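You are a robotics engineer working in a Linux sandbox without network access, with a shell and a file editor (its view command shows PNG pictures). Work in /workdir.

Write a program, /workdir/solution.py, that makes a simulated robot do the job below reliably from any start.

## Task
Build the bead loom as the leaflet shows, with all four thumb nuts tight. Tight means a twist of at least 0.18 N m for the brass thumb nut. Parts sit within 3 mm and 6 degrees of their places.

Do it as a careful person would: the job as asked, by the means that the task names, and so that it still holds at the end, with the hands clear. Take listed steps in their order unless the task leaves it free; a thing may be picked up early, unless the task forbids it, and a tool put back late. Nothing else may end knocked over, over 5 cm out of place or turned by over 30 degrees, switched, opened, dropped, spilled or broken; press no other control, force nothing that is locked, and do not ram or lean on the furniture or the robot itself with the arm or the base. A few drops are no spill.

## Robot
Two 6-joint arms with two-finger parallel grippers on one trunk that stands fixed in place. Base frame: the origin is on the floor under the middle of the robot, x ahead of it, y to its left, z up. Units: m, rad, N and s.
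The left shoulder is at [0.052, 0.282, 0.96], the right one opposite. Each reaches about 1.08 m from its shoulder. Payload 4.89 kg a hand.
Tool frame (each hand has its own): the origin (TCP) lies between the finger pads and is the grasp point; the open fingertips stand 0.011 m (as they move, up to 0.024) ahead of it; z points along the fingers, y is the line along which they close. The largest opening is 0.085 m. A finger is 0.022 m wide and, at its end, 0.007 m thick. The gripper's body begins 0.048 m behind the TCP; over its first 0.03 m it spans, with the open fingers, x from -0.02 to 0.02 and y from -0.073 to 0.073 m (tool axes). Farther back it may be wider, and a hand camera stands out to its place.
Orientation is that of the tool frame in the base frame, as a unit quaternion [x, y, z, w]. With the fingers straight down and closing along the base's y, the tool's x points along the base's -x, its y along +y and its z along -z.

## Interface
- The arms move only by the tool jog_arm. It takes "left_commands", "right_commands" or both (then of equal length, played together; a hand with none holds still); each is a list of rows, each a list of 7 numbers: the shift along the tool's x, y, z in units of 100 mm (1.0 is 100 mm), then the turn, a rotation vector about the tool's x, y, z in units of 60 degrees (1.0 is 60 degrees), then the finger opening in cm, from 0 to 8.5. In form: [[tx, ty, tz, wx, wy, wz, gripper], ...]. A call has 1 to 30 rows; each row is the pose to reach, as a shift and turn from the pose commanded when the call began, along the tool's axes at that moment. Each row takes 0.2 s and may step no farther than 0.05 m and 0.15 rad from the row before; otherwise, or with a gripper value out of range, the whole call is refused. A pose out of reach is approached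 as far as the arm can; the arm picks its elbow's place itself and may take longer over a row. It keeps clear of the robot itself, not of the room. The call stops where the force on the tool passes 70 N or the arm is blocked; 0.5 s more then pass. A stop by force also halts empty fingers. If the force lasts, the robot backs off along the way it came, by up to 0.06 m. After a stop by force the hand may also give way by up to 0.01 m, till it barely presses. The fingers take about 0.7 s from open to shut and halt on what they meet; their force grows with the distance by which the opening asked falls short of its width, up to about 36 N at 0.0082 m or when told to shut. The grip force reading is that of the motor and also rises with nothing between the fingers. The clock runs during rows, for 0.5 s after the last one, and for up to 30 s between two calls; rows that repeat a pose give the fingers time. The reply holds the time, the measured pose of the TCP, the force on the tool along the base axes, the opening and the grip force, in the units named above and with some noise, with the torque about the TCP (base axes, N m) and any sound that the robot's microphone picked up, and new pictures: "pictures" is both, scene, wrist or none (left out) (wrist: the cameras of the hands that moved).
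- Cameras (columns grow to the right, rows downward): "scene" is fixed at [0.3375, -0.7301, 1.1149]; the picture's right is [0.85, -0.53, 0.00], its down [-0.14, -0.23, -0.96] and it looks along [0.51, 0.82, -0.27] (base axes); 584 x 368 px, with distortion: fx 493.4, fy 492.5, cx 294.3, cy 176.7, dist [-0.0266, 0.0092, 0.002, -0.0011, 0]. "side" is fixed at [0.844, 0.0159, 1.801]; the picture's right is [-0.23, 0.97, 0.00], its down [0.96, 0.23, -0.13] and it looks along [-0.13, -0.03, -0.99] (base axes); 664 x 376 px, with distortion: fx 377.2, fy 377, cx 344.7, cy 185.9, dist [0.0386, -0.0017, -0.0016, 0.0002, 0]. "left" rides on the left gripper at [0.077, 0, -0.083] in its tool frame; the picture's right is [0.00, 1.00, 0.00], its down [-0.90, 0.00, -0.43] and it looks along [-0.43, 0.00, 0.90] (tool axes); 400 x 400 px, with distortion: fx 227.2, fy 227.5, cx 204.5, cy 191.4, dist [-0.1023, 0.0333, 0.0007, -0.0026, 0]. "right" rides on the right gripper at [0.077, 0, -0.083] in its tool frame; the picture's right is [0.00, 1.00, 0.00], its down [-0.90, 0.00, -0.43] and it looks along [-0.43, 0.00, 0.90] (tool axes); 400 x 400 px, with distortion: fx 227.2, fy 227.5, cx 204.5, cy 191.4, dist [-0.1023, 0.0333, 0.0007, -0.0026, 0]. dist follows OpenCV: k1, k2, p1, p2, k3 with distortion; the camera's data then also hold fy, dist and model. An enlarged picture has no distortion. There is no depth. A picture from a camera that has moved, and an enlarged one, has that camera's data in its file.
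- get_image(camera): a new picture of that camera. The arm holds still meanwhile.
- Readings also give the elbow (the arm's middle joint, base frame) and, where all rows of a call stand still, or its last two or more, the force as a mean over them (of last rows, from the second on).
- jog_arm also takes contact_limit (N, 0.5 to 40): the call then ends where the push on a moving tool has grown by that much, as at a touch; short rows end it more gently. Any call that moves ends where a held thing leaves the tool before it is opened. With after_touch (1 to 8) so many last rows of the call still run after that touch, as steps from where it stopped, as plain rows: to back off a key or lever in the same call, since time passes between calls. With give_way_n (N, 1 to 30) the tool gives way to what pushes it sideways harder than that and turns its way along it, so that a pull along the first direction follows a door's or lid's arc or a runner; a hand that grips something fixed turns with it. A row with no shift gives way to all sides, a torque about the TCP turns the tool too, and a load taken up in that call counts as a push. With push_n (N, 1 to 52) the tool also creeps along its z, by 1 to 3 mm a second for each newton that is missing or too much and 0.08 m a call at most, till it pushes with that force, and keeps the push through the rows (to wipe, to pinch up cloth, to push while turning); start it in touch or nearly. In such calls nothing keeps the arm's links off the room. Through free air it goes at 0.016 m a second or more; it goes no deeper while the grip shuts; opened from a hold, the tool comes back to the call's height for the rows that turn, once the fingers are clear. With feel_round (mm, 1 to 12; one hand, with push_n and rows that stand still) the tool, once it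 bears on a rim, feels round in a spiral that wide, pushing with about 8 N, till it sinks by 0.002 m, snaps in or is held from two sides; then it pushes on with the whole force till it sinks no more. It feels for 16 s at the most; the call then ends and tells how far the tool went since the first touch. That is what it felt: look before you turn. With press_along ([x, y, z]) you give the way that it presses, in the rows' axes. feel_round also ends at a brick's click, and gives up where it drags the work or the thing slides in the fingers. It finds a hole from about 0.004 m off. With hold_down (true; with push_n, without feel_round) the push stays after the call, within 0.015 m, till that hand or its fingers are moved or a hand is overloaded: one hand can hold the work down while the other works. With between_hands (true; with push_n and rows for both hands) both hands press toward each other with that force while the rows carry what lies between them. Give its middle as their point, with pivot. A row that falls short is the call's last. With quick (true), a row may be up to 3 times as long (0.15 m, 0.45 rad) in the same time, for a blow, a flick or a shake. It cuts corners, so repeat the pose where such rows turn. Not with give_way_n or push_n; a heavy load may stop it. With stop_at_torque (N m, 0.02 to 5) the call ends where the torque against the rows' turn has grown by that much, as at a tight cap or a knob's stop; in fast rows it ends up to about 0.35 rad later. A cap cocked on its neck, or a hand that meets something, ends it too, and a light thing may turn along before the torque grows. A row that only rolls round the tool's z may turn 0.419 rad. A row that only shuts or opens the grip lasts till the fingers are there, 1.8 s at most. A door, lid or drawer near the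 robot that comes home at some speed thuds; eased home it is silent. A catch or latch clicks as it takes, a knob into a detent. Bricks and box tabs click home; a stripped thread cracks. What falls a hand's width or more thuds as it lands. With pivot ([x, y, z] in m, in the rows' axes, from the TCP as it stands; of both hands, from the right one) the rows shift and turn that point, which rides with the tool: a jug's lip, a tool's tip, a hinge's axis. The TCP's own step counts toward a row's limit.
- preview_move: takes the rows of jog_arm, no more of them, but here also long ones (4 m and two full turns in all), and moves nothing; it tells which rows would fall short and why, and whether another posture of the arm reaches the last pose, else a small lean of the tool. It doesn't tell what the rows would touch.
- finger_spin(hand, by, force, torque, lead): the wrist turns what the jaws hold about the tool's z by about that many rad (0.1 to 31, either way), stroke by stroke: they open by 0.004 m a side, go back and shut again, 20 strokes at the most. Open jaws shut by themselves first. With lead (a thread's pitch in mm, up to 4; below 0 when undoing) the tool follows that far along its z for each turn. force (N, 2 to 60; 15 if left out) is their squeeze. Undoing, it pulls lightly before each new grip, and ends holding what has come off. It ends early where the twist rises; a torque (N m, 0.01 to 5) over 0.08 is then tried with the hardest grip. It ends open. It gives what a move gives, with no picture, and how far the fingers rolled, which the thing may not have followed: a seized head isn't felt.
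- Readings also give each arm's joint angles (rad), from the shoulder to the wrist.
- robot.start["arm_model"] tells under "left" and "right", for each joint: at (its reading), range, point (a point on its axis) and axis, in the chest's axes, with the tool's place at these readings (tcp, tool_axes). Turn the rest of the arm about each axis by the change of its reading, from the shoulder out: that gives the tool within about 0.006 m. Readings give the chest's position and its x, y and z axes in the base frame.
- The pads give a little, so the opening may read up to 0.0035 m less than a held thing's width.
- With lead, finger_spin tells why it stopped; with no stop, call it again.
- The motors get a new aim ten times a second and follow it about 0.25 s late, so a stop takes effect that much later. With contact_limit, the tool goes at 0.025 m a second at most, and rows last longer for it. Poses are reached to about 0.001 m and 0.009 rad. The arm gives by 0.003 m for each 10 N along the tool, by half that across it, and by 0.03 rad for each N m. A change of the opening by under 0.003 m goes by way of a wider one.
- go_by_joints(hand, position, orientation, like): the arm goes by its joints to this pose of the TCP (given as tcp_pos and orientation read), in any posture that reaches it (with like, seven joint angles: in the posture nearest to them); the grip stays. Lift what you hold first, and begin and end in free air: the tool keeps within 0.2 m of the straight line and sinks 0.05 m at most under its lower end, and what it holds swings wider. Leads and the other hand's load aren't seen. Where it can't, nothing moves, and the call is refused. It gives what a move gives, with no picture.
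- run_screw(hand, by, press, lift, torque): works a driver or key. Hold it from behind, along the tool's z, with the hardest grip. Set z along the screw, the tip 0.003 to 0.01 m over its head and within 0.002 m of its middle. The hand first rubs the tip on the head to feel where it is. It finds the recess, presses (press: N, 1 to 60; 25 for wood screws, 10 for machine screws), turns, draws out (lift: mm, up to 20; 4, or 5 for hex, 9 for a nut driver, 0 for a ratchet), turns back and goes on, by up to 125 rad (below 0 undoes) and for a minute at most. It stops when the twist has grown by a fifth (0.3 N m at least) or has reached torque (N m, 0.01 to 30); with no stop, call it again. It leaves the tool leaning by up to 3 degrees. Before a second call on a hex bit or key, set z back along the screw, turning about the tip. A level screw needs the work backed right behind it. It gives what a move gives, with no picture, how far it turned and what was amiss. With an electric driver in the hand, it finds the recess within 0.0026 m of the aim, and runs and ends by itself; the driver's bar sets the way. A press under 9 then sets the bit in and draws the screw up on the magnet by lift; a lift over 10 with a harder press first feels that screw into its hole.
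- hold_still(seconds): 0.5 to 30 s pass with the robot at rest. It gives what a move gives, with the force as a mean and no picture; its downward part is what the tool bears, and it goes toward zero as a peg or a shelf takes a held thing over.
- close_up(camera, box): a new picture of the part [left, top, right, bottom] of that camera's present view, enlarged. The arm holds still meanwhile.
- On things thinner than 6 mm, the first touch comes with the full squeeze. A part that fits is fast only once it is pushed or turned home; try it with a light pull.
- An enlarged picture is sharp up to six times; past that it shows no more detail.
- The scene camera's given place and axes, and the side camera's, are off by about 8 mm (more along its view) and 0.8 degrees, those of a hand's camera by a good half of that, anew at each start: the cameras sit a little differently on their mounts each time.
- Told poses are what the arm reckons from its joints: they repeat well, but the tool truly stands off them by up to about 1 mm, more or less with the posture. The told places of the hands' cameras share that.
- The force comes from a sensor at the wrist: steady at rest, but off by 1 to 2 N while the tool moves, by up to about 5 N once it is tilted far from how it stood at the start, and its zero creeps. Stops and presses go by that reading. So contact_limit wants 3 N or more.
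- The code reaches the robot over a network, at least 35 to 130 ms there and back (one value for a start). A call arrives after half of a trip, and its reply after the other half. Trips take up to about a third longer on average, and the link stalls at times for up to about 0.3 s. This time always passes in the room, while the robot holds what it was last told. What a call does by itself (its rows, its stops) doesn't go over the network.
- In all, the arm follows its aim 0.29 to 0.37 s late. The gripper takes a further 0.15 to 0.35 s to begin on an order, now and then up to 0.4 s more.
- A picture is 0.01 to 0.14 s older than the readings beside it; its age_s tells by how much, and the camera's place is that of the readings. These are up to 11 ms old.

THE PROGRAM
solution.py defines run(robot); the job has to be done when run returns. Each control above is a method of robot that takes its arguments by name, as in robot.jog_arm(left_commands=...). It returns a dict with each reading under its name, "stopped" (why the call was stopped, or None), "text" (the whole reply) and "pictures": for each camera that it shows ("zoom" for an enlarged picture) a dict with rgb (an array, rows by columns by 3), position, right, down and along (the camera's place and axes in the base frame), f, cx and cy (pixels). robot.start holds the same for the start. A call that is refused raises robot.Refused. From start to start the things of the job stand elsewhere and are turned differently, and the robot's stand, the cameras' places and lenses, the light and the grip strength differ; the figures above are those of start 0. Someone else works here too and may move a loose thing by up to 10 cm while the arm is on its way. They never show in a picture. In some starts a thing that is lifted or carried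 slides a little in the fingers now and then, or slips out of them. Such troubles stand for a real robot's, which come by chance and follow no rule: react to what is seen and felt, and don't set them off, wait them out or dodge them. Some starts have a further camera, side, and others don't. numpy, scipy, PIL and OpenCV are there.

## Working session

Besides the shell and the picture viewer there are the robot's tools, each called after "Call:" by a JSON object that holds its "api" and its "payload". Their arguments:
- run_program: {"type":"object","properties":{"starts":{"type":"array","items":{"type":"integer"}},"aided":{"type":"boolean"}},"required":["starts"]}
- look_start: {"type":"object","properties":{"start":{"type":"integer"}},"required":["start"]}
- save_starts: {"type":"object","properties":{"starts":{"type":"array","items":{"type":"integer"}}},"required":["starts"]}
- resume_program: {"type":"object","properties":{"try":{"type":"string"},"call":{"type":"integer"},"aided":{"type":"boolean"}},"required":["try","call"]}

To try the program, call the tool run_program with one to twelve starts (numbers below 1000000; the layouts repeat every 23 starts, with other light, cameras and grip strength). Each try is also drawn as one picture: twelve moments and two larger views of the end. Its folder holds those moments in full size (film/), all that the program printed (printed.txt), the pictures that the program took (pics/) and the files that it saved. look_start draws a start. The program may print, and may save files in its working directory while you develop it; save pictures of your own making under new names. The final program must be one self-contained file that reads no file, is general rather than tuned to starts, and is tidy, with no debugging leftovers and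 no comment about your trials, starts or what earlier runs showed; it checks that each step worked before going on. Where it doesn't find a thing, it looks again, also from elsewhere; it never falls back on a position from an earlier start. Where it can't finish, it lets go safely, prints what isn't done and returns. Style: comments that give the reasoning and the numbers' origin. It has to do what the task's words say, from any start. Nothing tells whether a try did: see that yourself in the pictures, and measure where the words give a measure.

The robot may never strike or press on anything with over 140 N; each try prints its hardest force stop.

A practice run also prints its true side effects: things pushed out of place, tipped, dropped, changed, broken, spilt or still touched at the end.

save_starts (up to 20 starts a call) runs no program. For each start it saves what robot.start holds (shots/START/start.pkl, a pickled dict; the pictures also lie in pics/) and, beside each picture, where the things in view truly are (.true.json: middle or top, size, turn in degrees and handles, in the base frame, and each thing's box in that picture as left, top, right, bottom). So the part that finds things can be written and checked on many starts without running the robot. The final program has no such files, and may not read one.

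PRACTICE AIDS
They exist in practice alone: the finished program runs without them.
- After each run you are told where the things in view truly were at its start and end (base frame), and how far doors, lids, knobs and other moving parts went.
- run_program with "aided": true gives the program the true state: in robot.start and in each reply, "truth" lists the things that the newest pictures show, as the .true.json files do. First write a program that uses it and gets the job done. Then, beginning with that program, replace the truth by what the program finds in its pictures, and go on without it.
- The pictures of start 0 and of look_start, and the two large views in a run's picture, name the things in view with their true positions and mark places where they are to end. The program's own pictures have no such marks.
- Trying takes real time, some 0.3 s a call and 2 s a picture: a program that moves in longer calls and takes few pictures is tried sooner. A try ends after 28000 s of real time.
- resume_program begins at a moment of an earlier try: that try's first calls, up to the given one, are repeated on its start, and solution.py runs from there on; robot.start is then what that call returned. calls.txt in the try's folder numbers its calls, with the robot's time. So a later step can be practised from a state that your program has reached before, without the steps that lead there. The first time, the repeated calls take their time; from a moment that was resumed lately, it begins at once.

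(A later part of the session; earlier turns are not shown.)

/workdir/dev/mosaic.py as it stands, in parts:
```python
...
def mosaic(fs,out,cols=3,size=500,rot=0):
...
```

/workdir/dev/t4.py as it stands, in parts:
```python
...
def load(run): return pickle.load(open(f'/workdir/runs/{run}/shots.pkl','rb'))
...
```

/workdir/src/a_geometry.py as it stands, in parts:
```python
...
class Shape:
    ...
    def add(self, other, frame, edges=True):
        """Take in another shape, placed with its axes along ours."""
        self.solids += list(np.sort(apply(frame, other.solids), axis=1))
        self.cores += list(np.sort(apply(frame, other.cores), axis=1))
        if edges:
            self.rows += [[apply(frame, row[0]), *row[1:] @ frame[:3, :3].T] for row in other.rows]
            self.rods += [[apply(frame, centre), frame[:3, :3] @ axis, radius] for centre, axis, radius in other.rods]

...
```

```bash
cd /workdir; cut -c1-260 runs/011_start18/log.txt | head -150
```

```text
['arm_model', 'chest axes', 'chest position', 'left_contact_force', 'left_elbow', 'left_grip_force', 'left_grip_width', 'left_joint angles', 'left_orientation', 'left_tcp_pos', 'left_torque', 'pictures', 'right_contact_force', 'right_elbow', 'right_grip_force'
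regripped t 239.7 real 5 [856.8   2.7 845.3] F [0.5 0.1 0.3] T [np.float64(0.01), np.float64(0.05), np.float64(0.0)] w 0.016 33.7 None
wiggled t 243.3 real 17 [856.9   3.  841.5] F [0.2 1.9 0.9] T [np.float64(0.01), np.float64(0.05), np.float64(0.02)] w 0.016 33.3 None
probe 0 0 t 246.5 real 25 [857.1   2.9 844.8] F [ 0.  -0.1  0.7] T [np.float64(0.02), np.float64(-0.01), np.float64(0.01)] w 0.016 33.8 stopped in row 6 (right hand): the force on the tool changed by as much as was asked; the commanded pose now lies on the row
   >> stopped in row 6 (right hand): the force on the tool changed by as much as was asked; the commanded pose now lies on the row's line, as far along as the tool got
   wiggled t 250.0 real 38 [856.5   3.3 841.4] F [-0.2  2.   0.2] T [np.float64(0.05), np.float64(0.01), np.float64(0.01)] w 0.016 33.5 None
probe -0.8 0 t 253.3 real 49 [856.8   3.1 844.4] F [0.4 0.1 1.1] T [np.float64(-0.02), np.float64(0.06), np.float64(0.01)] w 0.016 34.2 stopped in row 7 (right hand): the force on the tool changed by as much as was asked; the commanded pose now lies on the row
   >> stopped in row 7 (right hand): the force on the tool changed by as much as was asked; the commanded pose now lies on the row's line, as far along as the tool got
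   felt t 270.6 real 131 [855.8   3.5 840.1] F [-2.4  0.3  9.2] T [np.float64(-0.01), np.float64(0.2), np.float64(-0.02)] w 0.016 34.1 None
   >> the right tool went since the first touch: [-0.001, 0.0004, -0.003]
probe 0.8 0 t 273.3 real 141 [856.6   3.5 843.5] F [-3.3  0.5  0. ] T [np.float64(0.11), np.float64(0.08), np.float64(-0.04)] w 0.016 33.3 stopped in row 4 (right hand): the force on the tool changed by as much as was asked; the commanded pose now lies on the 
   >> stopped in row 4 (right hand): the force on the tool changed by as much as was asked; the commanded pose now lies on the row's line, as far along as the tool got
   wiggled t 276.9 real 153 [857.2   3.4 843. ] F [-4.4 -0.2  3.9] T [np.float64(0.22), np.float64(0.11), np.float64(0.03)] w 0.016 33.6 None
probe 0 -0.8 t 279.7 real 163 [857.2   2.5 844.9] F [-3.7  1.  -0.1] T [np.float64(-0.02), np.float64(0.01), np.float64(0.23)] w 0.016 33.6 stopped in row 5 (right hand): the force on the tool changed by as much as was asked; the commanded pose now lies on the
   >> stopped in row 5 (right hand): the force on the tool changed by as much as was asked; the commanded pose now lies on the row's line, as far along as the tool got
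   felt t 297.0 real 228 [857.5   2.4 844.7] F [-6.6  4.4  8.4] T [np.float64(-0.01), np.float64(0.11), np.float64(-0.19)] w 0.016 33.8 None
   >> the right tool went since the first touch: [0.0003, -0.0002, -0.0001]
probe 0 0.8 t 299.7 real 238 [857.7   2.3 845.3] F [-0.2  0.7 -0.1] T [np.float64(-0.06), np.float64(0.0), np.float64(0.06)] w 0.016 33.7 stopped in row 4 (right hand): the force on the tool changed by as much as was asked; the commanded pose now lies on the r
   >> stopped in row 4 (right hand): the force on the tool changed by as much as was asked; the commanded pose now lies on the row's line, as far along as the tool got
   wiggled t 303.2 real 250 [857.8   2.3 845.3] F [-2.4  1.4  5.4] T [np.float64(-0.07), np.float64(0.12), np.float64(0.04)] w 0.016 33.9 None
probe 0 0 t 306.0 real 259 [857.6   2.2 845.4] F [0.4 0.7 0.3] T [np.float64(-0.08), np.float64(0.02), np.float64(0.0)] w 0.016 33.7 stopped in row 4 (right hand): the force on the tool changed by as much as was asked; the commanded pose now lies on the row's 
   >> stopped in row 4 (right hand): the force on the tool changed by as much as was asked; the commanded pose now lies on the row's line, as far along as the tool got
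   wiggled t 309.5 real 270 [857.4   2.2 840.7] F [0.4 1.5 3.3] T [np.float64(-0.1), np.float64(0.0), np.float64(0.01)] w 0.016 33.5 None
  truth bead loom base [0.817, 0.024, 0.792] -91.0 0 d 0.0
  truth loom cap rail [0.81, -0.215, 0.762] 0.0 0 d 0.0
PICK rail spare 0.1268197950729203
gripped t 324.3 real 294 [ 809.8 -215.   780.7] F [ 0.4  0.2 -0.1] T [np.float64(-0.02), np.float64(0.02), np.float64(0.0)] w 0.016 33.8 None
lifted t 327.4 real 300 [ 809.7 -215.1  919.7] F [ 0.4 -0.2  0. ] T [np.float64(0.04), np.float64(0.06), np.float64(-0.03)] w 0.016 34.1 None
rail 2 wiggled t 337.2 real 327 [777.   25.1 840.1] F [ 1.6 -0.6  3.8] T [np.float64(-0.02), np.float64(0.06), np.float64(0.01)] w 0.016 33.9 None
  truth loom cap rail [0.778, 0.025, 0.821] 89.0 0 d 1.0
  truth bead loom base [0.817, 0.024, 0.792] -91.0 0 d 0.0
  truth brass thumb nut [0.628, 0.077, 0.747] -143.0 0 d 0.0
PICK nut spare 0.23786542469192762
gripped t 352.8 real 353 [628.5  77.2 768.5] F [0.  0.7 0. ] T [np.float64(-0.09), np.float64(0.02), np.float64(0.02)] w 0.0256 34.0 None
lifted t 355.9 real 358 [627.9  76.3 920.3] F [ 0.   0.6 -0.4] T [np.float64(-0.08), np.float64(0.02), np.float64(0.01)] w 0.0256 34.6 None
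roll 0.27944123954122674 -0.02055876045877329
nut on stud t 364.7 real 380 [777.2  74.2 860.5] F [0.1 0.4 1.5] T [np.float64(0.01), np.float64(0.06), np.float64(-0.01)] w 0.0256 34.2 stopped in row 12 (left hand): the force on the tool changed by as much as was asked; the commanded pose now lies on the ro
   >> stopped in row 12 (left hand): the force on the tool changed by as much as was asked; the commanded pose now lies on the row's line, as far along as the tool got
[0.281, 0.846, 0.0, 1.089, 1.937, 1.573, 2.848]
stroke 0 t 373.0 real 409 [778.   74.8 858.3] F [0.3 0.9 0.1] T [np.float64(-0.12), np.float64(0.04), np.float64(0.01)] w 0.0336 0.2 None
[0.279, 0.848, 0.0, 1.089, 1.941, 1.573, 2.85]
      bead loom base [0.817, 0.024, 0.792] -91.0 0
      brass thumb nut [0.778, 0.074, 0.838] 45.0 0
stroke 1 t 380.9 real 433 [777.9  75.  857.5] F [-0.1  0.5 -0.1] T [np.float64(-0.06), np.float64(0.0), np.float64(0.03)] w 0.0336 0.1 None
[0.279, 0.852, 0.0, 1.087, 1.937, 1.573, 2.852]
      bead loom base [0.818, 0.024, 0.792] -91.0 0
      brass thumb nut [0.778, 0.074, 0.837] 81.0 0
stroke 2 t 388.7 real 457 [778.3  75.1 856.5] F [0.2 0.2 0.2] T [np.float64(-0.01), np.float64(0.02), np.float64(0.01)] w 0.034 0.1 None
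[0.279, 0.852, 0.0, 1.089, 1.941, 1.573, 2.852]
      bead loom base [0.818, 0.024, 0.792] -91.0 0
      brass thumb nut [0.778, 0.075, 0.836] 116.0 0
stroke 3 t 396.2 real 480 [777.9  74.4 855.7] F [0.1 0.5 0.1] T [np.float64(-0.05), np.float64(0.0), np.float64(0.02)] w 0.0344 0.1 None
[0.281, 0.853, 0.0, 1.087, 1.941, 1.574, 2.852]
      bead loom base [0.818, 0.024, 0.792] -91.0 0
      brass thumb nut [0.778, 0.075, 0.835] 156.0 0
stroke 4 t 403.8 real 505 [778.2  74.4 855.1] F [0.5 0.  0.1] T [np.float64(0.01), np.float64(0.08), np.float64(0.02)] w 0.034 0.0 None
[0.281, 0.855, 0.0, 1.084, 1.937, 1.574, 2.854]
      bead loom base [0.818, 0.024, 0.792] -91.0 0
      brass thumb nut [0.778, 0.075, 0.834] -169.0 0
stroke 5 t 411.6 real 533 [778.3  74.7 853.9] F [0.5 0.7 0.2] T [np.float64(-0.09), np.float64(0.08), np.float64(0.02)] w 0.0336 0.1 None
[0.281, 0.855, 0.0, 1.089, 1.943, 1.574, 2.852]
      bead loom base [0.818, 0.024, 0.792] -91.0 0
      brass thumb nut [0.778, 0.075, 0.834] -129.0 0
stroke 6 t 415.1 real 551 [778.2  75.3 853.4] F [0.7 2.2 0.3] T [np.float64(0.08), np.float64(0.0), np.float64(-0.04)] w 0.0252 12.0 stopped in row 13 (left hand): the torque grew by the amount asked; the commanded pose is now the measured one
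   >> stopped in row 13 (left hand): the torque grew by the amount asked; the commanded pose is now the measured one
[0.278, 0.853, 0.0, 1.093, 1.948, 1.571, -1.279]
      bead loom base [0.818, 0.024, 0.792] -91.0 0
      brass thumb nut [0.778, 0.075, 0.833] 13.0 0
still t 416.8 real 560 [778.2  75.3 853.4] F [ 1.2  2.8 -0.3] T [np.float64(0.05), np.float64(-0.03), np.float64(-0.01)] w 0.0252 12.2 None
open still t 424.8 real 572 [777.7  74.6 853.2] F [0.1 1.  0.3] T [np.float64(-0.12), np.float64(0.0), np.float64(0.02)] w 0.034 0.1 None
tight 0 t 427.1 real 582 [777.8  74.5 853.3] F [0.1 1.1 0.1] T [np.float64(-0.14), np.float64(0.05), np.float64(0.11)] w 0.0256 33.8 None
  still t 428.2 real 588 [777.8  74.5 853.3] F [-0.5  0.   0.4] T [np.float64(-0.07), np.float64(0.0), np.float64(0.05)] w 0.0256 34.0 None
      bead loom base [0.818, 0.024, 0.792] -91.0 0
      brass thumb nut [0.778, 0.075, 0.833] 7.0 0
tight 1 t 430.0 real 598 [777.7  74.5 853.3] F [ 1.3  2.9 -0.7] T [np.float64(-0.02), np.float64(0.0), np.float64(0.13)] w 0.0252 34.0 None
  still t 431.1 real 604 [777.7  74.5 853.3] F [ 0.9  3.8 -0.3] T [np.float64(-0.02), np.float64(-0.05), np.float64(0.07)] w 0.0252 33.7 None
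      bead loom base [0.818, 0.024, 0.792] -91.0 0
      brass thumb nut [0.778, 0.075, 0.833] 2.0 0
tight 2 t 432.9 real 614 [777.6  74.6 853.3] F [0.5 0.5 0. ] T [np.float64(-0.01), np.float64(0.08), np.float64(0.15)] w 0.0252 33.4 None
  still t 434.0 real 620 [777.6  74.6 853.3] F [-0.5  0.8  0.2] T [np.float64(-0.06), np.float64(-0.01), np.float64(0.07)] w 0.0252 34.1 None
      bead loom base [0.818, 0.024, 0.792] -91.0 0
      brass thumb nut [0.778, 0.075, 0.833] -4.0 0
tight 3 t 435.8 real 630 [777.6  74.6 853.2] F [ 1.4  3.3 -0.6] T [np.float64(-0.02), np.float64(0.07), np.float64(0.2)] w 0.0252 34.2 None
  still t 436.9 real 635 [777.5  74.6 853.2] F [ 0.5  2.7 -0.6] T [np.float64(0.0), np.float64(-0.12), np.float64(0.1)] w 0.0252 33.6 None
      bead loom base [0.818, 0.024, 0.792] -91.0 0
      brass thumb nut [0.778, 0.075, 0.833] -10.0 0
tight 4 t 438.7 real 646 [777.5  74.7 853.2] F [0.6 0.9 0.1] T [np.float64(-0.06), np.float64(0.08), np.float64(0.3)] w 0.0252 34.3 None
  still t 439.8 real 651 [777.4  74.7 853.2] F [-1.1  1.1  0.9] T [np.float64(-0.19), np.float64(0.06), np.float64(0.14)] w 0.0252 33.8 None
      bead loom base [0.818, 0.024, 0.792] -91.0 0
      brass thumb nut [0.778, 0.075, 0.833] -15.0 0
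tight 5 t 441.6 real 661 [777.4  74.8 853.2] F [ 1.4  2.4 -0.1] T [np.float64(-0.11), np.float64(-0.02), np.float64(0.32)] w 0.0252 33.5 None
  still t 442.7 real 667 [777.4  74.7 853.2] F [1.2 3.8 1. ] T [np.float64(-0.26), np.float64(0.08), np.float64(0.19)] w 0.0252 33.9 None
      bead loom base [0.818, 0.024, 0.792] -91.0 0
      brass thumb nut [0.778, 0.075, 0.833] -20.0 0
  truth brass thumb nut [0.661, 0.016, 0.757] -102.0 0 d 0.0
PICK nut spare 0.16107007645321247
gripped t 457.9 real 694 [659.   16.3 777.9] F [ 0.6 -0.2  0.2] T [np.float64(0.03), np.float64(0.07), np.float64(0.0)] w 0.0252 33.5 None
lifted t 460.9 real 701 [659.2  16.2 919.5] F [ 0.2 -0.1 -0.3] T [np.float64(0.02), np.float64(0.02), np.float64(-0.03)] w 0.0252 33.7 None
roll -0.3391012533949574 -0.6391012533949572
nut on stud t 471.4 real 726 [775.3 -24.8 860.9] F [ 0.1 -0.1  0.8] T [np.float64(0.02), np.float64(-0.01), np.float64(0.0)] w 0.0252 33.7 stopped in row 11 (right hand): the force on the tool changed by as much as was asked; the commanded pose now lies on the
   >> stopped in row 11 (right hand): the force on the tool changed by as much as was asked; the commanded pose now lies on the row's line, as far along as the tool got
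[0.34, 0.901, 0.0, 0.983, 1.883, 1.574, -2.848]
stroke 0 t 478.5 real 749 [775.5 -24.7 859. ] F [0.3 0.4 0. ] T [np.float64(-0.03), np.float64(0.01), np.float64(0.01)] w 0.0344 0.1 None
[0.339, 0.902, 0.0, 0.986, 1.89, 1.567, -2.855]
      bead loom base [0.817, 0.025, 0.792] -91.0 0
      brass thumb nut [0.778, 0.075, 0.833] -20.0 0
      brass thumb nut [0.776, -0.025, 0.838] 114.0 0
stroke 1 t 485.9 real 769 [775.7 -24.7 858.6] F [0.1 0.2 0.1] T [np.float64(-0.02), np.float64(0.01), np.float64(0.0)] w 0.0344 0.0 None
[0.339, 0.906, 0.0, 0.981, 1.885, 1.567, -2.859]
      bead loom base [0.817, 0.025, 0.792] -91.0 0
      brass thumb nut [0.778, 0.075, 0.833] -20.0 0
      brass thumb nut [0.776, -0.025, 0.838] 153.0 0
stroke 2 t 493.8 real 790 [775.5 -24.6 857.3] F [-0.1 -0.2  0.1] T [np.float64(0.04), np.float64(-0.03), np.float64(-0.01)] w 0.034 0.0 None
[0.34, 0.904, 0.0, 0.988, 1.894, 1.569, -2.854]
      bead loom base [0.817, 0.025, 0.792] -91.0 0
      brass thumb nut [0.778, 0.075, 0.833] -20.0 0
      brass thumb nut [0.776, -0.025, 0.837] -173.0 0
stroke 3 t 501.4 real 812 [775.9 -24.7 856.6] F [0.4 0.  0.3] T [np.float64(0.01), np.float64(0.04), np.float64(0.01)] w 0.0336 0.1 None
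[0.339, 0.906, 0.0, 0.986, 1.892, 1.567, -2.852]
      bead loom base [0.817, 0.025, 0.792] -91.0 0
      brass thumb nut [0.778, 0.075, 0.833] -20.0 0
      brass thumb nut [0.776, -0.025, 0.836] -139.0 0
stroke 4 t 509.1 real 833 [775.7 -24.5 855. ] F [ 0.5 -0.4  0.2] T [np.float64(0.07), np.float64(0.07), np.float64(-0.02)] w 0.0344 0.0 None
[0.34, 0.908, 0.0, 0.988, 1.895, 1.571, -2.85]
      bead loom base [0.817, 0.025, 0.792] -91.0 0
      brass thumb nut [0.778, 0.075, 0.833] -20.0 0
      brass thumb nut [0.776, -0.025, 0.835] -102.0 0
stroke 5 t 516.6 real 857 [775.9 -24.5 854.5] F [ 0.5 -0.4  0.4] T [np.float64(0.06), np.float64(0.05), np.float64(0.0)] w 0.0344 0.0 None
[0.34, 0.908, 0.0, 0.99, 1.899, 1.571, -2.852]
      bead loom base [0.817, 0.025, 0.792] -91.0 0
      brass thumb nut [0.778, 0.075, 0.833] -20.0 0
      brass thumb nut [0.776, -0.025, 0.834] -61.0 0
stroke 6 t 524.2 real 878 [776.  -24.3 854.2] F [-0.2  0.1  0.1] T [np.float64(0.0), np.float64(-0.03), np.float64(-0.01)] w 0.0336 0.1 None
[0.34, 0.909, 0.0, 0.986, 1.895, 1.571, -2.855]
      bead loom base [0.817, 0.025, 0.792] -91.0 0
      brass thumb nut [0.778, 0.075, 0.833] -20.0 0
      brass thumb nut [0.776, -0.025, 0.833] -27.0 0
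stroke 7 t 526.4 real 887 [775.8 -24.7 854. ] F [ 0.6 -0.1 -0.2] T [np.float64(0.05), np.float64(0.07), np.float64(-0.08)] w 0.0252 33.5 stopped in row 6 (right hand): the torque grew by the amount asked; the commanded pose is now the measured one
   >> stopped in row 6 (right hand): the torque grew by the amount asked; the commanded pose is now the measured one
[0.34, 0.909, 0.0, 0.988, 1.895, 1.571, -1.759]
      bead loom base [0.817, 0.025, 0.792] -91.0 0
      brass thumb nut [0.778, 0.075, 0.833] -20.0 0
      brass thumb nut [0.776, -0.025, 0.833] -75.0 0
still t 528.1 real 894 [775.8 -24.7 854. ] F [-0.3  0.2  0.1] T [np.float64(0.02), np.float64(-0.02), np.float64(-0.04)] w 0.0252 34.0 None
open still t 533.7 real 902 [776.2 -25.3 853.7] F [ 0.1  0.  -0.2] T [np.float64(0.01), np.float64(-0.01), np.float64(0.0)] w 0.0344 0.0 None
tight 0 t 535.8 real 910 [775.6 -25.2 853.8] F [-3.3  0.8  0.4] T [np.float64(-0.01), np.float64(0.03), np.float64(0.09)] w 0.0256 34.0 None
  still t 536.9 real 914 [775.6 -25.2 853.8] F [-3.3  0.8  0. ] T [np.float64(0.0), np.float64(-0.03), np.float64(0.05)] w 0.0256 34.2 None
      bead loom base [0.817, 0.024, 0.792] -91.0 0
      brass thumb nut [0.778, 0.075, 0.833] -20.0 0
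      brass thumb nut [0.776, -0.025, 0.833] -81.0 0
```

View /workdir/runs/011_start18/film.png

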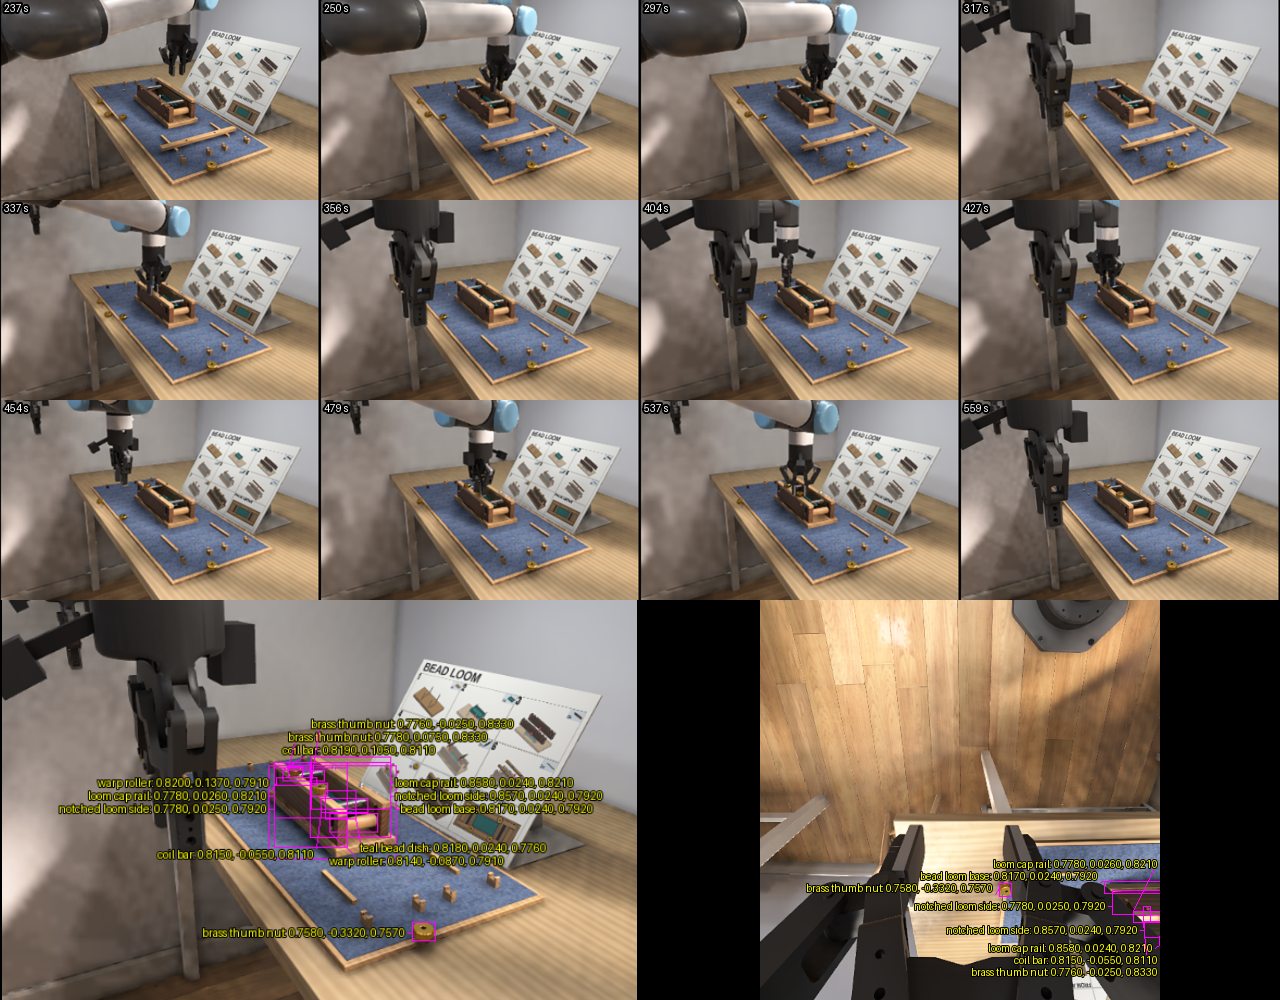

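```bash
cd /workdir; ls runs/*/pics | grep -i zoom | head -5; for f in $(ls runs/00[2-8]*/pics/*zoom*.json | head -40 | awk 'NR%6==0'); do python3 -c "
import json,cv2,sys
j=json.load(open('$f')); print('$f',cv2.imread('$f'.replace('.json','.png')).shape,{k:j[k] for k in j if k not in('position','right','down','along')})"; done; grep -n "close_up" runs/00[2-8]*/solution.py | head; python3 -c "
import pickle
S=pickle.load(open('runs/009_start18/shots.pkl','rb'))
print([(s['tag'],s['cam']) for s in S]); print(S[-1]['truth'][:3])"; cat runs/009_start18/printed.txt | head -30; cut -c1-200 runs/009_start18/log.txt | grep -v '>>' | head -120
```

```text
001_zoom.json
001_zoom.png
002_zoom.json
002_zoom.png
003_zoom.json
runs/002_start0/pics/006_zoom.json (377, 664, 3) {'f': 1143.9, 'cx': 406.1, 'cy': -201.2, 'age_s': 0.029}
runs/004_start0/pics/004_zoom.json (400, 400, 3) {'f': 971.3, 'cx': 166.5, 'cy': 337.0, 'age_s': 0.021}
runs/004_start0/pics/012_zoom.json (400, 400, 3) {'f': 1119.8, 'cx': 171.6, 'cy': 6.7, 'age_s': 0.018}
runs/004_start0/pics/035_zoom.json (400, 400, 3) {'f': 488.8, 'cx': 197.8, 'cy': 203.4, 'age_s': 0.03}
runs/007_start15/pics/069_zoom.json (400, 400, 3) {'f': 437.1, 'cx': 208.2, 'cy': 203.0, 'age_s': 0.096}
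runs/002_start0/solution.py:5:    r=robot.close_up(camera='scene', box=[320,70,530,250])
runs/002_start0/solution.py:9:        r=robot.close_up(camera='scene', box=b)
runs/002_start0/solution.py:10:    r=robot.close_up(camera='side', box=[210,270,430,376])
runs/002_start0/solution.py:11:    r=robot.close_up(camera='side', box=[200,130,500,320])
runs/002_start0/solution.py:12:    r=robot.close_up(camera='scene', box=[170,150,350,290])
runs/002_start0/solution.py:13:    r=robot.close_up(camera='scene', box=[290,220,490,340])
runs/003_start0/solution.py:30:        r=s.r.get_image(camera=cam) if box is None else s.r.close_up(camera=cam,box=box)
runs/004_start0/solution.py:30:        r=s.r.get_image(camera=cam) if box is None else s.r.close_up(camera=cam,box=box)
runs/005_start18/solution.py:30:        r=s.r.get_image(camera=cam) if box is None else s.r.close_up(camera=cam,box=box)
runs/006_start18/solution.py:30:        r=s.r.get_image(camera=cam) if box is None else s.r.close_up(camera=cam,box=box)
[('base hover', 'left'), ('base low', 'left'), ('dish hover', 'right'), ('dish low', 'right'), ('dish held', 'right'), ('dish over', 'right'), ('dish seated', 'right'), ('dish after', 'right'), ('side hover', 'left'), ('side low', 'left'), ('side held', 'left'), ('side over', 'left'), ('side seated', 'left'), ('side after', 'left'), ('side hover', 'left'), ('side low', 'left'), ('side held', 'left'), ('side over', 'left'), ('side seated', 'left'), ('side after', 'left'), ('roller hover', 'left'), ('roller low', 'left'), ('roller held', 'left'), ('roller over', 'left'), ('roller seated', 'left'), ('roller after', 'left'), ('roller hover', 'left'), ('roller low', 'left'), ('roller held', 'left'), ('roller over', 'left'), ('roller seated', 'left'), ('roller after', 'left'), ('coil bar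 hover', 'right'), ('coil bar low', 'right'), ('coil bar held', 'right'), ('coil bar over', 'right'), ('coil bar seated', 'right'), ('coil bar after', 'right'), ('coil bar hover', 'right'), ('coil bar low', 'right'), ('coil bar held', 'right'), ('coil bar over', 'right'), ('coil bar seated', 'right'), ('coil bar after', 'right'), ('rail hover', 'right'), ('rail low', 'right'), ('rail held', 'right'), ('rail over', 'right'), ('rail seated', 'right'), ('rail after', 'right')]
[{'name': 'bead loom base', 'centre': [0.817, 0.024, 0.792], 'size': [0.28, 0.114, 0.083], 'yaw': -91.0, 'tilt': 0, 'foot_top_z': [0.75, 0.833]}, {'name': 'teal bead dish', 'centre': [0.817, 0.025, 0.776], 'size': [0.11, 0.056, 0.018], 'yaw': 89.0, 'tilt': 0, 'foot_top_z': [0.767, 0.785]}, {'name': 'notched loom side', 'centre': [0.857, 0.023, 0.792], 'size': [0.26, 0.016, 0.05], 'yaw': -91.0, 'tilt': 0, 'foot_top_z': [0.767, 0.817]}]
Traceback (most recent call last):
  File "solution.py", line 581, in run
    try: go(robot,shots)
         ~~^^^^^^^^^^^^^
  File "solution.py", line 655, in go
    place(R,tgt@g,(STUD_TOP-PLATE-50)*MM,0.03,'rail'); park(R); find(RAIL,tgt[:3,3])
                                                       ~~~~^^^
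  File "solution.py", line 603, in park
    def park(a): a.move(at(a.aim,0.95),pose(a.shoulder+[0.40,0,0.05])@DOWN)
                 ~~~~~~^^^^^^^^^^^^^^^^^^^^^^^^^^^^^^^^^^^^^^^^^^^^^^^^^^^^
  File "solution.py", line 545, in move
    raise Trouble(f"the {self.name} arm did not arrive ({stopped or 'out of reach'})")
<run_path>.Trouble: the right arm did not arrive (out of reach)

  truth bead loom base [0.875, 0.025, 0.792] -90.0 0 d 0.0
base gripped t 12.9 real 29 [834.7  74.8 812. ] F [ 0.3  0.4 -0.2] T [np.float64(-0.09), np.float64(0.02), np.float64(0.01)] w 0.0061 32.6 None
base up t 14.2 real 33 [834.7  75.3 823.5] F [ 0.2  0.4 -4.5] T [np.float64(0.17), np.float64(0.2), np.float64(0.0)] w 0.0061 33.0 None
  truth bead loom base [0.874, 0.025, 0.802] -90.0 1 d 1.0
base down t 18.2 real 45 [777.1  75.  812.1] F [-1.2  0.7  0.5] T [np.float64(0.07), np.float64(-0.03), np.float64(0.03)] w 0.0061 32.6 None
  truth bead loom base [0.817, 0.024, 0.792] -91.0 0 d 1.0
  truth teal bead dish [0.703, -0.072, 0.759] 1.0 0 d 3.6
PICK dish spare 0.17208032263479012
gripped t 34.9 real 81 [702.2 -71.6 772.7] F [0.4 0.1 0.4] T [np.float64(0.02), np.float64(0.05), np.float64(0.0)] w 0.0561 33.7 None
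lifted t 37.9 real 87 [703.3 -71.9 919.9] F [ 0.1  0.3 -0.9] T [np.float64(-0.03), np.float64(0.01), np.float64(-0.01)] w 0.0561 33.8 None
PLACE dish spare 0.023587027109709835
over t 42.5 real 98 [816.4  24.5 802.4] F [-0.2  0.2  0.3] T [np.float64(-0.02), np.float64(-0.05), np.float64(0.0)] w 0.0561 33.5 None
seated t 45.7 real 105 [816.9  24.  789.5] F [0.6 0.  0.5] T [np.float64(0.06), np.float64(0.04), np.float64(0.01)] w 0.0561 33.8 stopped in row 12 (right hand): the force on the tool changed by as mu
  truth teal bead dish [0.817, 0.025, 0.776] 89.0 0 d 1.0
  truth notched loom side [0.81, 0.215, 0.775] 0.0 0 d 0.0
PICK side spare 0.12671496074781863
gripped t 60.6 real 130 [810.1 215.4 797.2] F [-0.2 -0.9  0.6] T [np.float64(-0.06), np.float64(0.13), np.float64(-0.03)] w 0.016 33.9 None
lifted t 63.5 real 135 [810.  215.6 920.1] F [ 0.2  0.8 -1.1] T [np.float64(-0.08), np.float64(0.01), np.float64(-0.02)] w 0.016 33.7 None
PLACE side spare 0.011143500484531943
over t 68.8 real 143 [856.4  22.6 887.2] F [-0.1  0.  -1. ] T [np.float64(0.02), np.float64(-0.02), np.float64(0.02)] w 0.016 33.8 None
entered t 71.3 real 146 [856.7  22.7 873. ] F [ 0.4  0.7 -0.8] T [np.float64(-0.07), np.float64(0.07), np.float64(0.02)] w 0.016 34.1 None
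slid t 72.5 real 148 [856.7  22.9 870. ] F [-0.2  0.3  0.9] T [np.float64(-0.05), np.float64(0.0), np.float64(0.01)] w 0.016 34.0 stopped in row 1 (left hand): the force on the tool changed by as much
seated t 73.8 real 151 [856.7  22.9 870. ] F [-0.3  0.2  1. ] T [np.float64(-0.03), np.float64(-0.05), np.float64(0.0)] w 0.016 33.7 stopped in row 4 (left hand): the force on the tool changed by as m
  truth notched loom side [0.857, 0.023, 0.847] -91.0 0 d 0.3
  truth notched loom side [0.81, 0.27, 0.775] 0.0 0 d 0.0
PICK side spare 0.1391142546466405
gripped t 88.4 real 170 [810.1 270.4 797.3] F [ 0.7 -0.8  1.3] T [np.float64(-0.08), np.float64(0.39), np.float64(0.12)] w 0.016 34.3 None
lifted t 91.3 real 175 [809.9 270.6 919.5] F [ 0.2  0.6 -1.6] T [np.float64(-0.07), np.float64(0.03), np.float64(0.0)] w 0.016 33.0 None
PLACE side spare 0.08100593619840935
over t 96.6 real 183 [777.8  25.1 887.2] F [ 0.4  1.1 -0.9] T [np.float64(-0.15), np.float64(0.08), np.float64(0.02)] w 0.016 33.5 None
entered t 99.0 real 187 [777.1  24.5 873.2] F [ 0.2  0.4 -0.7] T [np.float64(-0.03), np.float64(0.01), np.float64(0.01)] w 0.016 33.5 None
slid t 102.0 real 191 [777.2  24.6 817.2] F [ 0.   0.5 -0.5] T [np.float64(-0.04), np.float64(0.02), np.float64(0.03)] w 0.016 34.0 None
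seated t 103.7 real 196 [777.4  24.3 814.4] F [-0.8  0.8  0.1] T [np.float64(-0.11), np.float64(-0.07), np.float64(0.04)] w 0.016 34.2 stopped in row 5 (left hand): the force on the tool changed by as
  truth notched loom side [0.777, 0.025, 0.792] -91.0 0 d 0.3
  truth warp roller [0.75, 0.334, 0.766] -90.0 15 d 0.0
PICK roller spare 0.2633766067159421
gripped t 118.2 real 214 [745.7 334.2 781.4] F [0.6 0.3 0.6] T [np.float64(-0.06), np.float64(0.09), np.float64(0.01)] w 0.0212 33.9 None
lifted t 121.2 real 220 [744.9 333.8 920.3] F [ 0.8  0.6 -0.8] T [np.float64(-0.08), np.float64(0.09), np.float64(0.0)] w 0.0212 33.9 None
PLACE roller spare 0.03869152667504172
over t 125.3 real 228 [809.9 -88.3 841.7] F [0.1 0.  0. ] T [np.float64(0.0), np.float64(0.02), np.float64(0.03)] w 0.0212 33.8 None
entered t 127.7 real 231 [810.2 -88.2 826.7] F [0.3 0.1 0. ] T [np.float64(-0.03), np.float64(0.05), np.float64(0.03)] w 0.0212 33.6 None
slid t 129.2 real 233 [810.  -88.1 807.2] F [0.5 0.2 0.1] T [np.float64(-0.03), np.float64(0.06), np.float64(0.01)] w 0.0212 33.5 None
seated t 130.7 real 236 [809.9 -88.1 806.7] F [0.3 0.7 1.4] T [np.float64(-0.1), np.float64(0.1), np.float64(0.0)] w 0.0212 33.9 stopped in row 4 (left hand): the force on the tool changed by as much 
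  truth warp roller [0.814, -0.088, 0.791] -91.0 15 d 1.0
  truth warp roller [0.885, 0.334, 0.766] -90.0 15 d 0.0
PICK roller spare 0.13144057731059333
gripped t 146.5 real 258 [880.5 334.8 780.8] F [0.4 1.1 0.5] T [np.float64(-0.18), np.float64(0.07), np.float64(-0.02)] w 0.0216 33.6 None
lifted t 149.6 real 262 [880.4 334.  919.5] F [ 0.4  0.2 -0.5] T [np.float64(-0.03), np.float64(0.06), np.float64(0.0)] w 0.0216 33.8 None
PLACE roller spare 0.142385176526016
over t 152.4 real 267 [815.1 136.1 840.7] F [0.6 0.2 0.1] T [np.float64(-0.04), np.float64(0.09), np.float64(0.01)] w 0.0216 33.9 None
entered t 154.6 real 270 [814.9 136.4 826.9] F [ 0.5  0.1 -0.1] T [np.float64(-0.04), np.float64(0.09), np.float64(0.0)] w 0.0216 33.6 None
slid t 156.2 real 272 [814.8 136.3 806.8] F [0.3 0.7 0.3] T [np.float64(-0.11), np.float64(0.05), np.float64(0.01)] w 0.0216 33.7 None
seated t 157.8 real 276 [814.7 136.3 805.5] F [0.7 0.4 0.8] T [np.float64(-0.09), np.float64(0.08), np.float64(0.01)] w 0.0216 33.5 stopped in row 5 (left hand): the force on the tool changed by as mu
  truth warp roller [0.819, 0.136, 0.791] -91.0 15 d 0.0
  truth coil bar [0.75, -0.281, 0.766] -90.0 15 d 0.0
PICK coil bar spare 0.25433357057572337
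gripped t 171.9 real 295 [ 744.6 -280.4  782.5] F [-0.6  0.1  0.1] T [np.float64(0.0), np.float64(-0.08), np.float64(0.0)] w 0.0128 33.9 None
lifted t 174.8 real 299 [ 744.7 -280.9  919.6] F [ 0.   0.  -0.3] T [np.float64(0.0), np.float64(-0.03), np.float64(-0.03)] w 0.0128 33.5 None
PLACE coil bar spare 0.025677118256808518
over t 178.6 real 306 [812.5 104.3 843.5] F [-0.4  0.2  0.4] T [np.float64(-0.01), np.float64(-0.06), np.float64(0.02)] w 0.0128 33.1 None
seated t 182.2 real 312 [813.4 104.4 827.6] F [-0.6  0.3  1.1] T [np.float64(-0.04), np.float64(-0.12), np.float64(-0.02)] w 0.0128 34.1 stopped in row 13 (right hand): the force on the tool changed b
  truth coil bar [0.819, 0.104, 0.811] -91.0 15 d 0.6
  truth coil bar [0.885, -0.281, 0.766] -90.0 15 d 0.0
PICK coil bar spare 0.12387147150081457
gripped t 198.0 real 333 [ 880.8 -280.9  783.4] F [-0.2  0.1  0.1] T [np.float64(-0.03), np.float64(-0.04), np.float64(-0.01)] w 0.0124 33.8 None
lifted t 200.9 real 337 [ 879.8 -281.3  919.9] F [-0.3  0.8 -0.4] T [np.float64(-0.09), np.float64(-0.08), np.float64(-0.03)] w 0.0124 34.1 None
PLACE coil bar spare 0.1118475953407736
over t 203.9 real 343 [811.1 -55.9 843.1] F [-0.3  0.   0.2] T [np.float64(0.0), np.float64(-0.07), np.float64(0.01)] w 0.0124 33.3 None
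seated t 207.2 real 349 [811.  -56.  828.7] F [-0.3  0.   1.1] T [np.float64(-0.01), np.float64(-0.11), np.float64(0.01)] w 0.0124 33.4 stopped in row 13 (right hand): the force on the tool changed by
  truth coil bar [0.815, -0.056, 0.811] -91.0 15 d 0.6
  truth loom cap rail [0.81, -0.165, 0.762] 0.0 0 d 0.0
PICK rail spare 0.13089682956284798
gripped t 222.0 real 371 [ 789.8 -165.2  781.4] F [0.3 0.1 0. ] T [np.float64(-0.02), np.float64(0.03), np.float64(0.0)] w 0.016 33.5 None
lifted t 225.0 real 376 [ 789.6 -164.8  920.1] F [ 0.  -0.2 -0.3] T [np.float64(0.04), np.float64(-0.01), np.float64(-0.01)] w 0.016 33.3 None
PLACE rail spare -0.00042750740814456734
over t 229.3 real 384 [856.4   3.2 863.7] F [ 0.2 -0.1  0.4] T [np.float64(0.03), np.float64(0.0), np.float64(0.01)] w 0.016 33.7 None
entered t 231.7 real 388 [856.6   3.5 849.5] F [0.  0.6 0. ] T [np.float64(0.0), np.float64(0.0), np.float64(0.01)] w 0.016 33.3 None
slid t 232.7 real 392 [857.    3.5 845.8] F [-1.4 -0.5  5. ] T [np.float64(-0.01), np.float64(0.04), np.float64(0.06)] w 0.016 33.6 None
seated t 234.1 real 395 [857.    3.5 845.9] F [-0.6  0.2  1.3] T [np.float64(0.02), np.float64(-0.01), np.float64(0.03)] w 0.016 33.7 stopped in row 4 (right hand): the force on the tool changed by as
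Traceback (most recent call last):
  File "solution.py", line 581, in run
    try: go(robot,shots)
         ~~^^^^^^^^^^^^^
  File "solution.py", line 655, in go
    place(R,tgt@g,(STUD_TOP-PLATE-50)*MM,0.03,'rail'); park(R); find(RAIL,tgt[:3,3])
                                                       ~~~~^^^
  File "solution.py", line 603, in park
    def park(a): a.move(at(a.aim,0.95),pose(a.shoulder+[0.40,0,0.05])@DOWN)
                 ~~~~~~^^^^^^^^^^^^^^^^^^^^^^^^^^^^^^^^^^^^^^^^^^^^^^^^^^^^
  File "solution.py", line 545, in move
    raise Trouble(f"the {self.name} arm did not arrive ({stopped or 'out of reach'})")
<run_path>.Trouble: the right arm did not arrive (out of reach)
```

```bash
cd /workdir/dev; cat mosaic.py; cat > t17.py <<'E'
from common import *
S=pickle.load(open('../runs/009_start18/shots.pkl','rb'))+pickle.load(open('../runs/010_start18/shots.pkl','rb'))
print([s['tag'] for s in S[50:]])
pick=[s for s in S if s['tag'].split()[-1] in('hover','over','after','on')]
seen=set(); out=[]
for s in pick:
    if s['tag'] in seen: continue
    seen.add(s['tag']); im=np.ascontiguousarray(s['pic']['rgb']).copy(); cv2.putText(im,s['tag'],(5,20),0,0.7,(255,255,0),2); out.append(im)
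mosaic(out,'v.png',5,390)
E
python3 t17.py
```

```text
import sys,glob
from PIL import Image, ImageDraw
def mosaic(fs,out,cols=3,size=500,rot=0):
    rows=(len(fs)+cols-1)//cols
    W=Image.new('RGB',(cols*size,rows*size))
    for i,f in enumerate(fs):
        im=Image.open(f).convert('RGB') if isinstance(f,str) else Image.fromarray(f)
        if rot: im=im.rotate(rot)
        k=size/max(im.size); im=im.resize((int(im.size[0]*k),int(im.size[1]*k)),Image.LANCZOS)
        if isinstance(f,str): ImageDraw.Draw(im).text((3,3),f.split('/')[-1],fill=(255,255,0))
        W.paste(im,((i%cols)*size,(i//cols)*size))
    W.save(out)
if __name__=='__main__':
    mosaic(sys.argv[4:],'/workdir/dev/v.png',int(sys.argv[1]),int(sys.argv[2]),int(sys.argv[3]))
['rail hover', 'rail low', 'rail held', 'rail over', 'rail seated', 'rail after', 'nut hover', 'nut low', 'nut held', 'nut over', 'nut on', 'nut spun', 'nut spun', 'nut spun', 'nut hover', 'nut low', 'nut held', 'nut over', 'nut on', 'nut spun', 'nut spun', 'nut spun', 'nut hover', 'nut low', 'nut held', 'nut over', 'nut on', 'nut spun', 'nut spun', 'nut spun']
```

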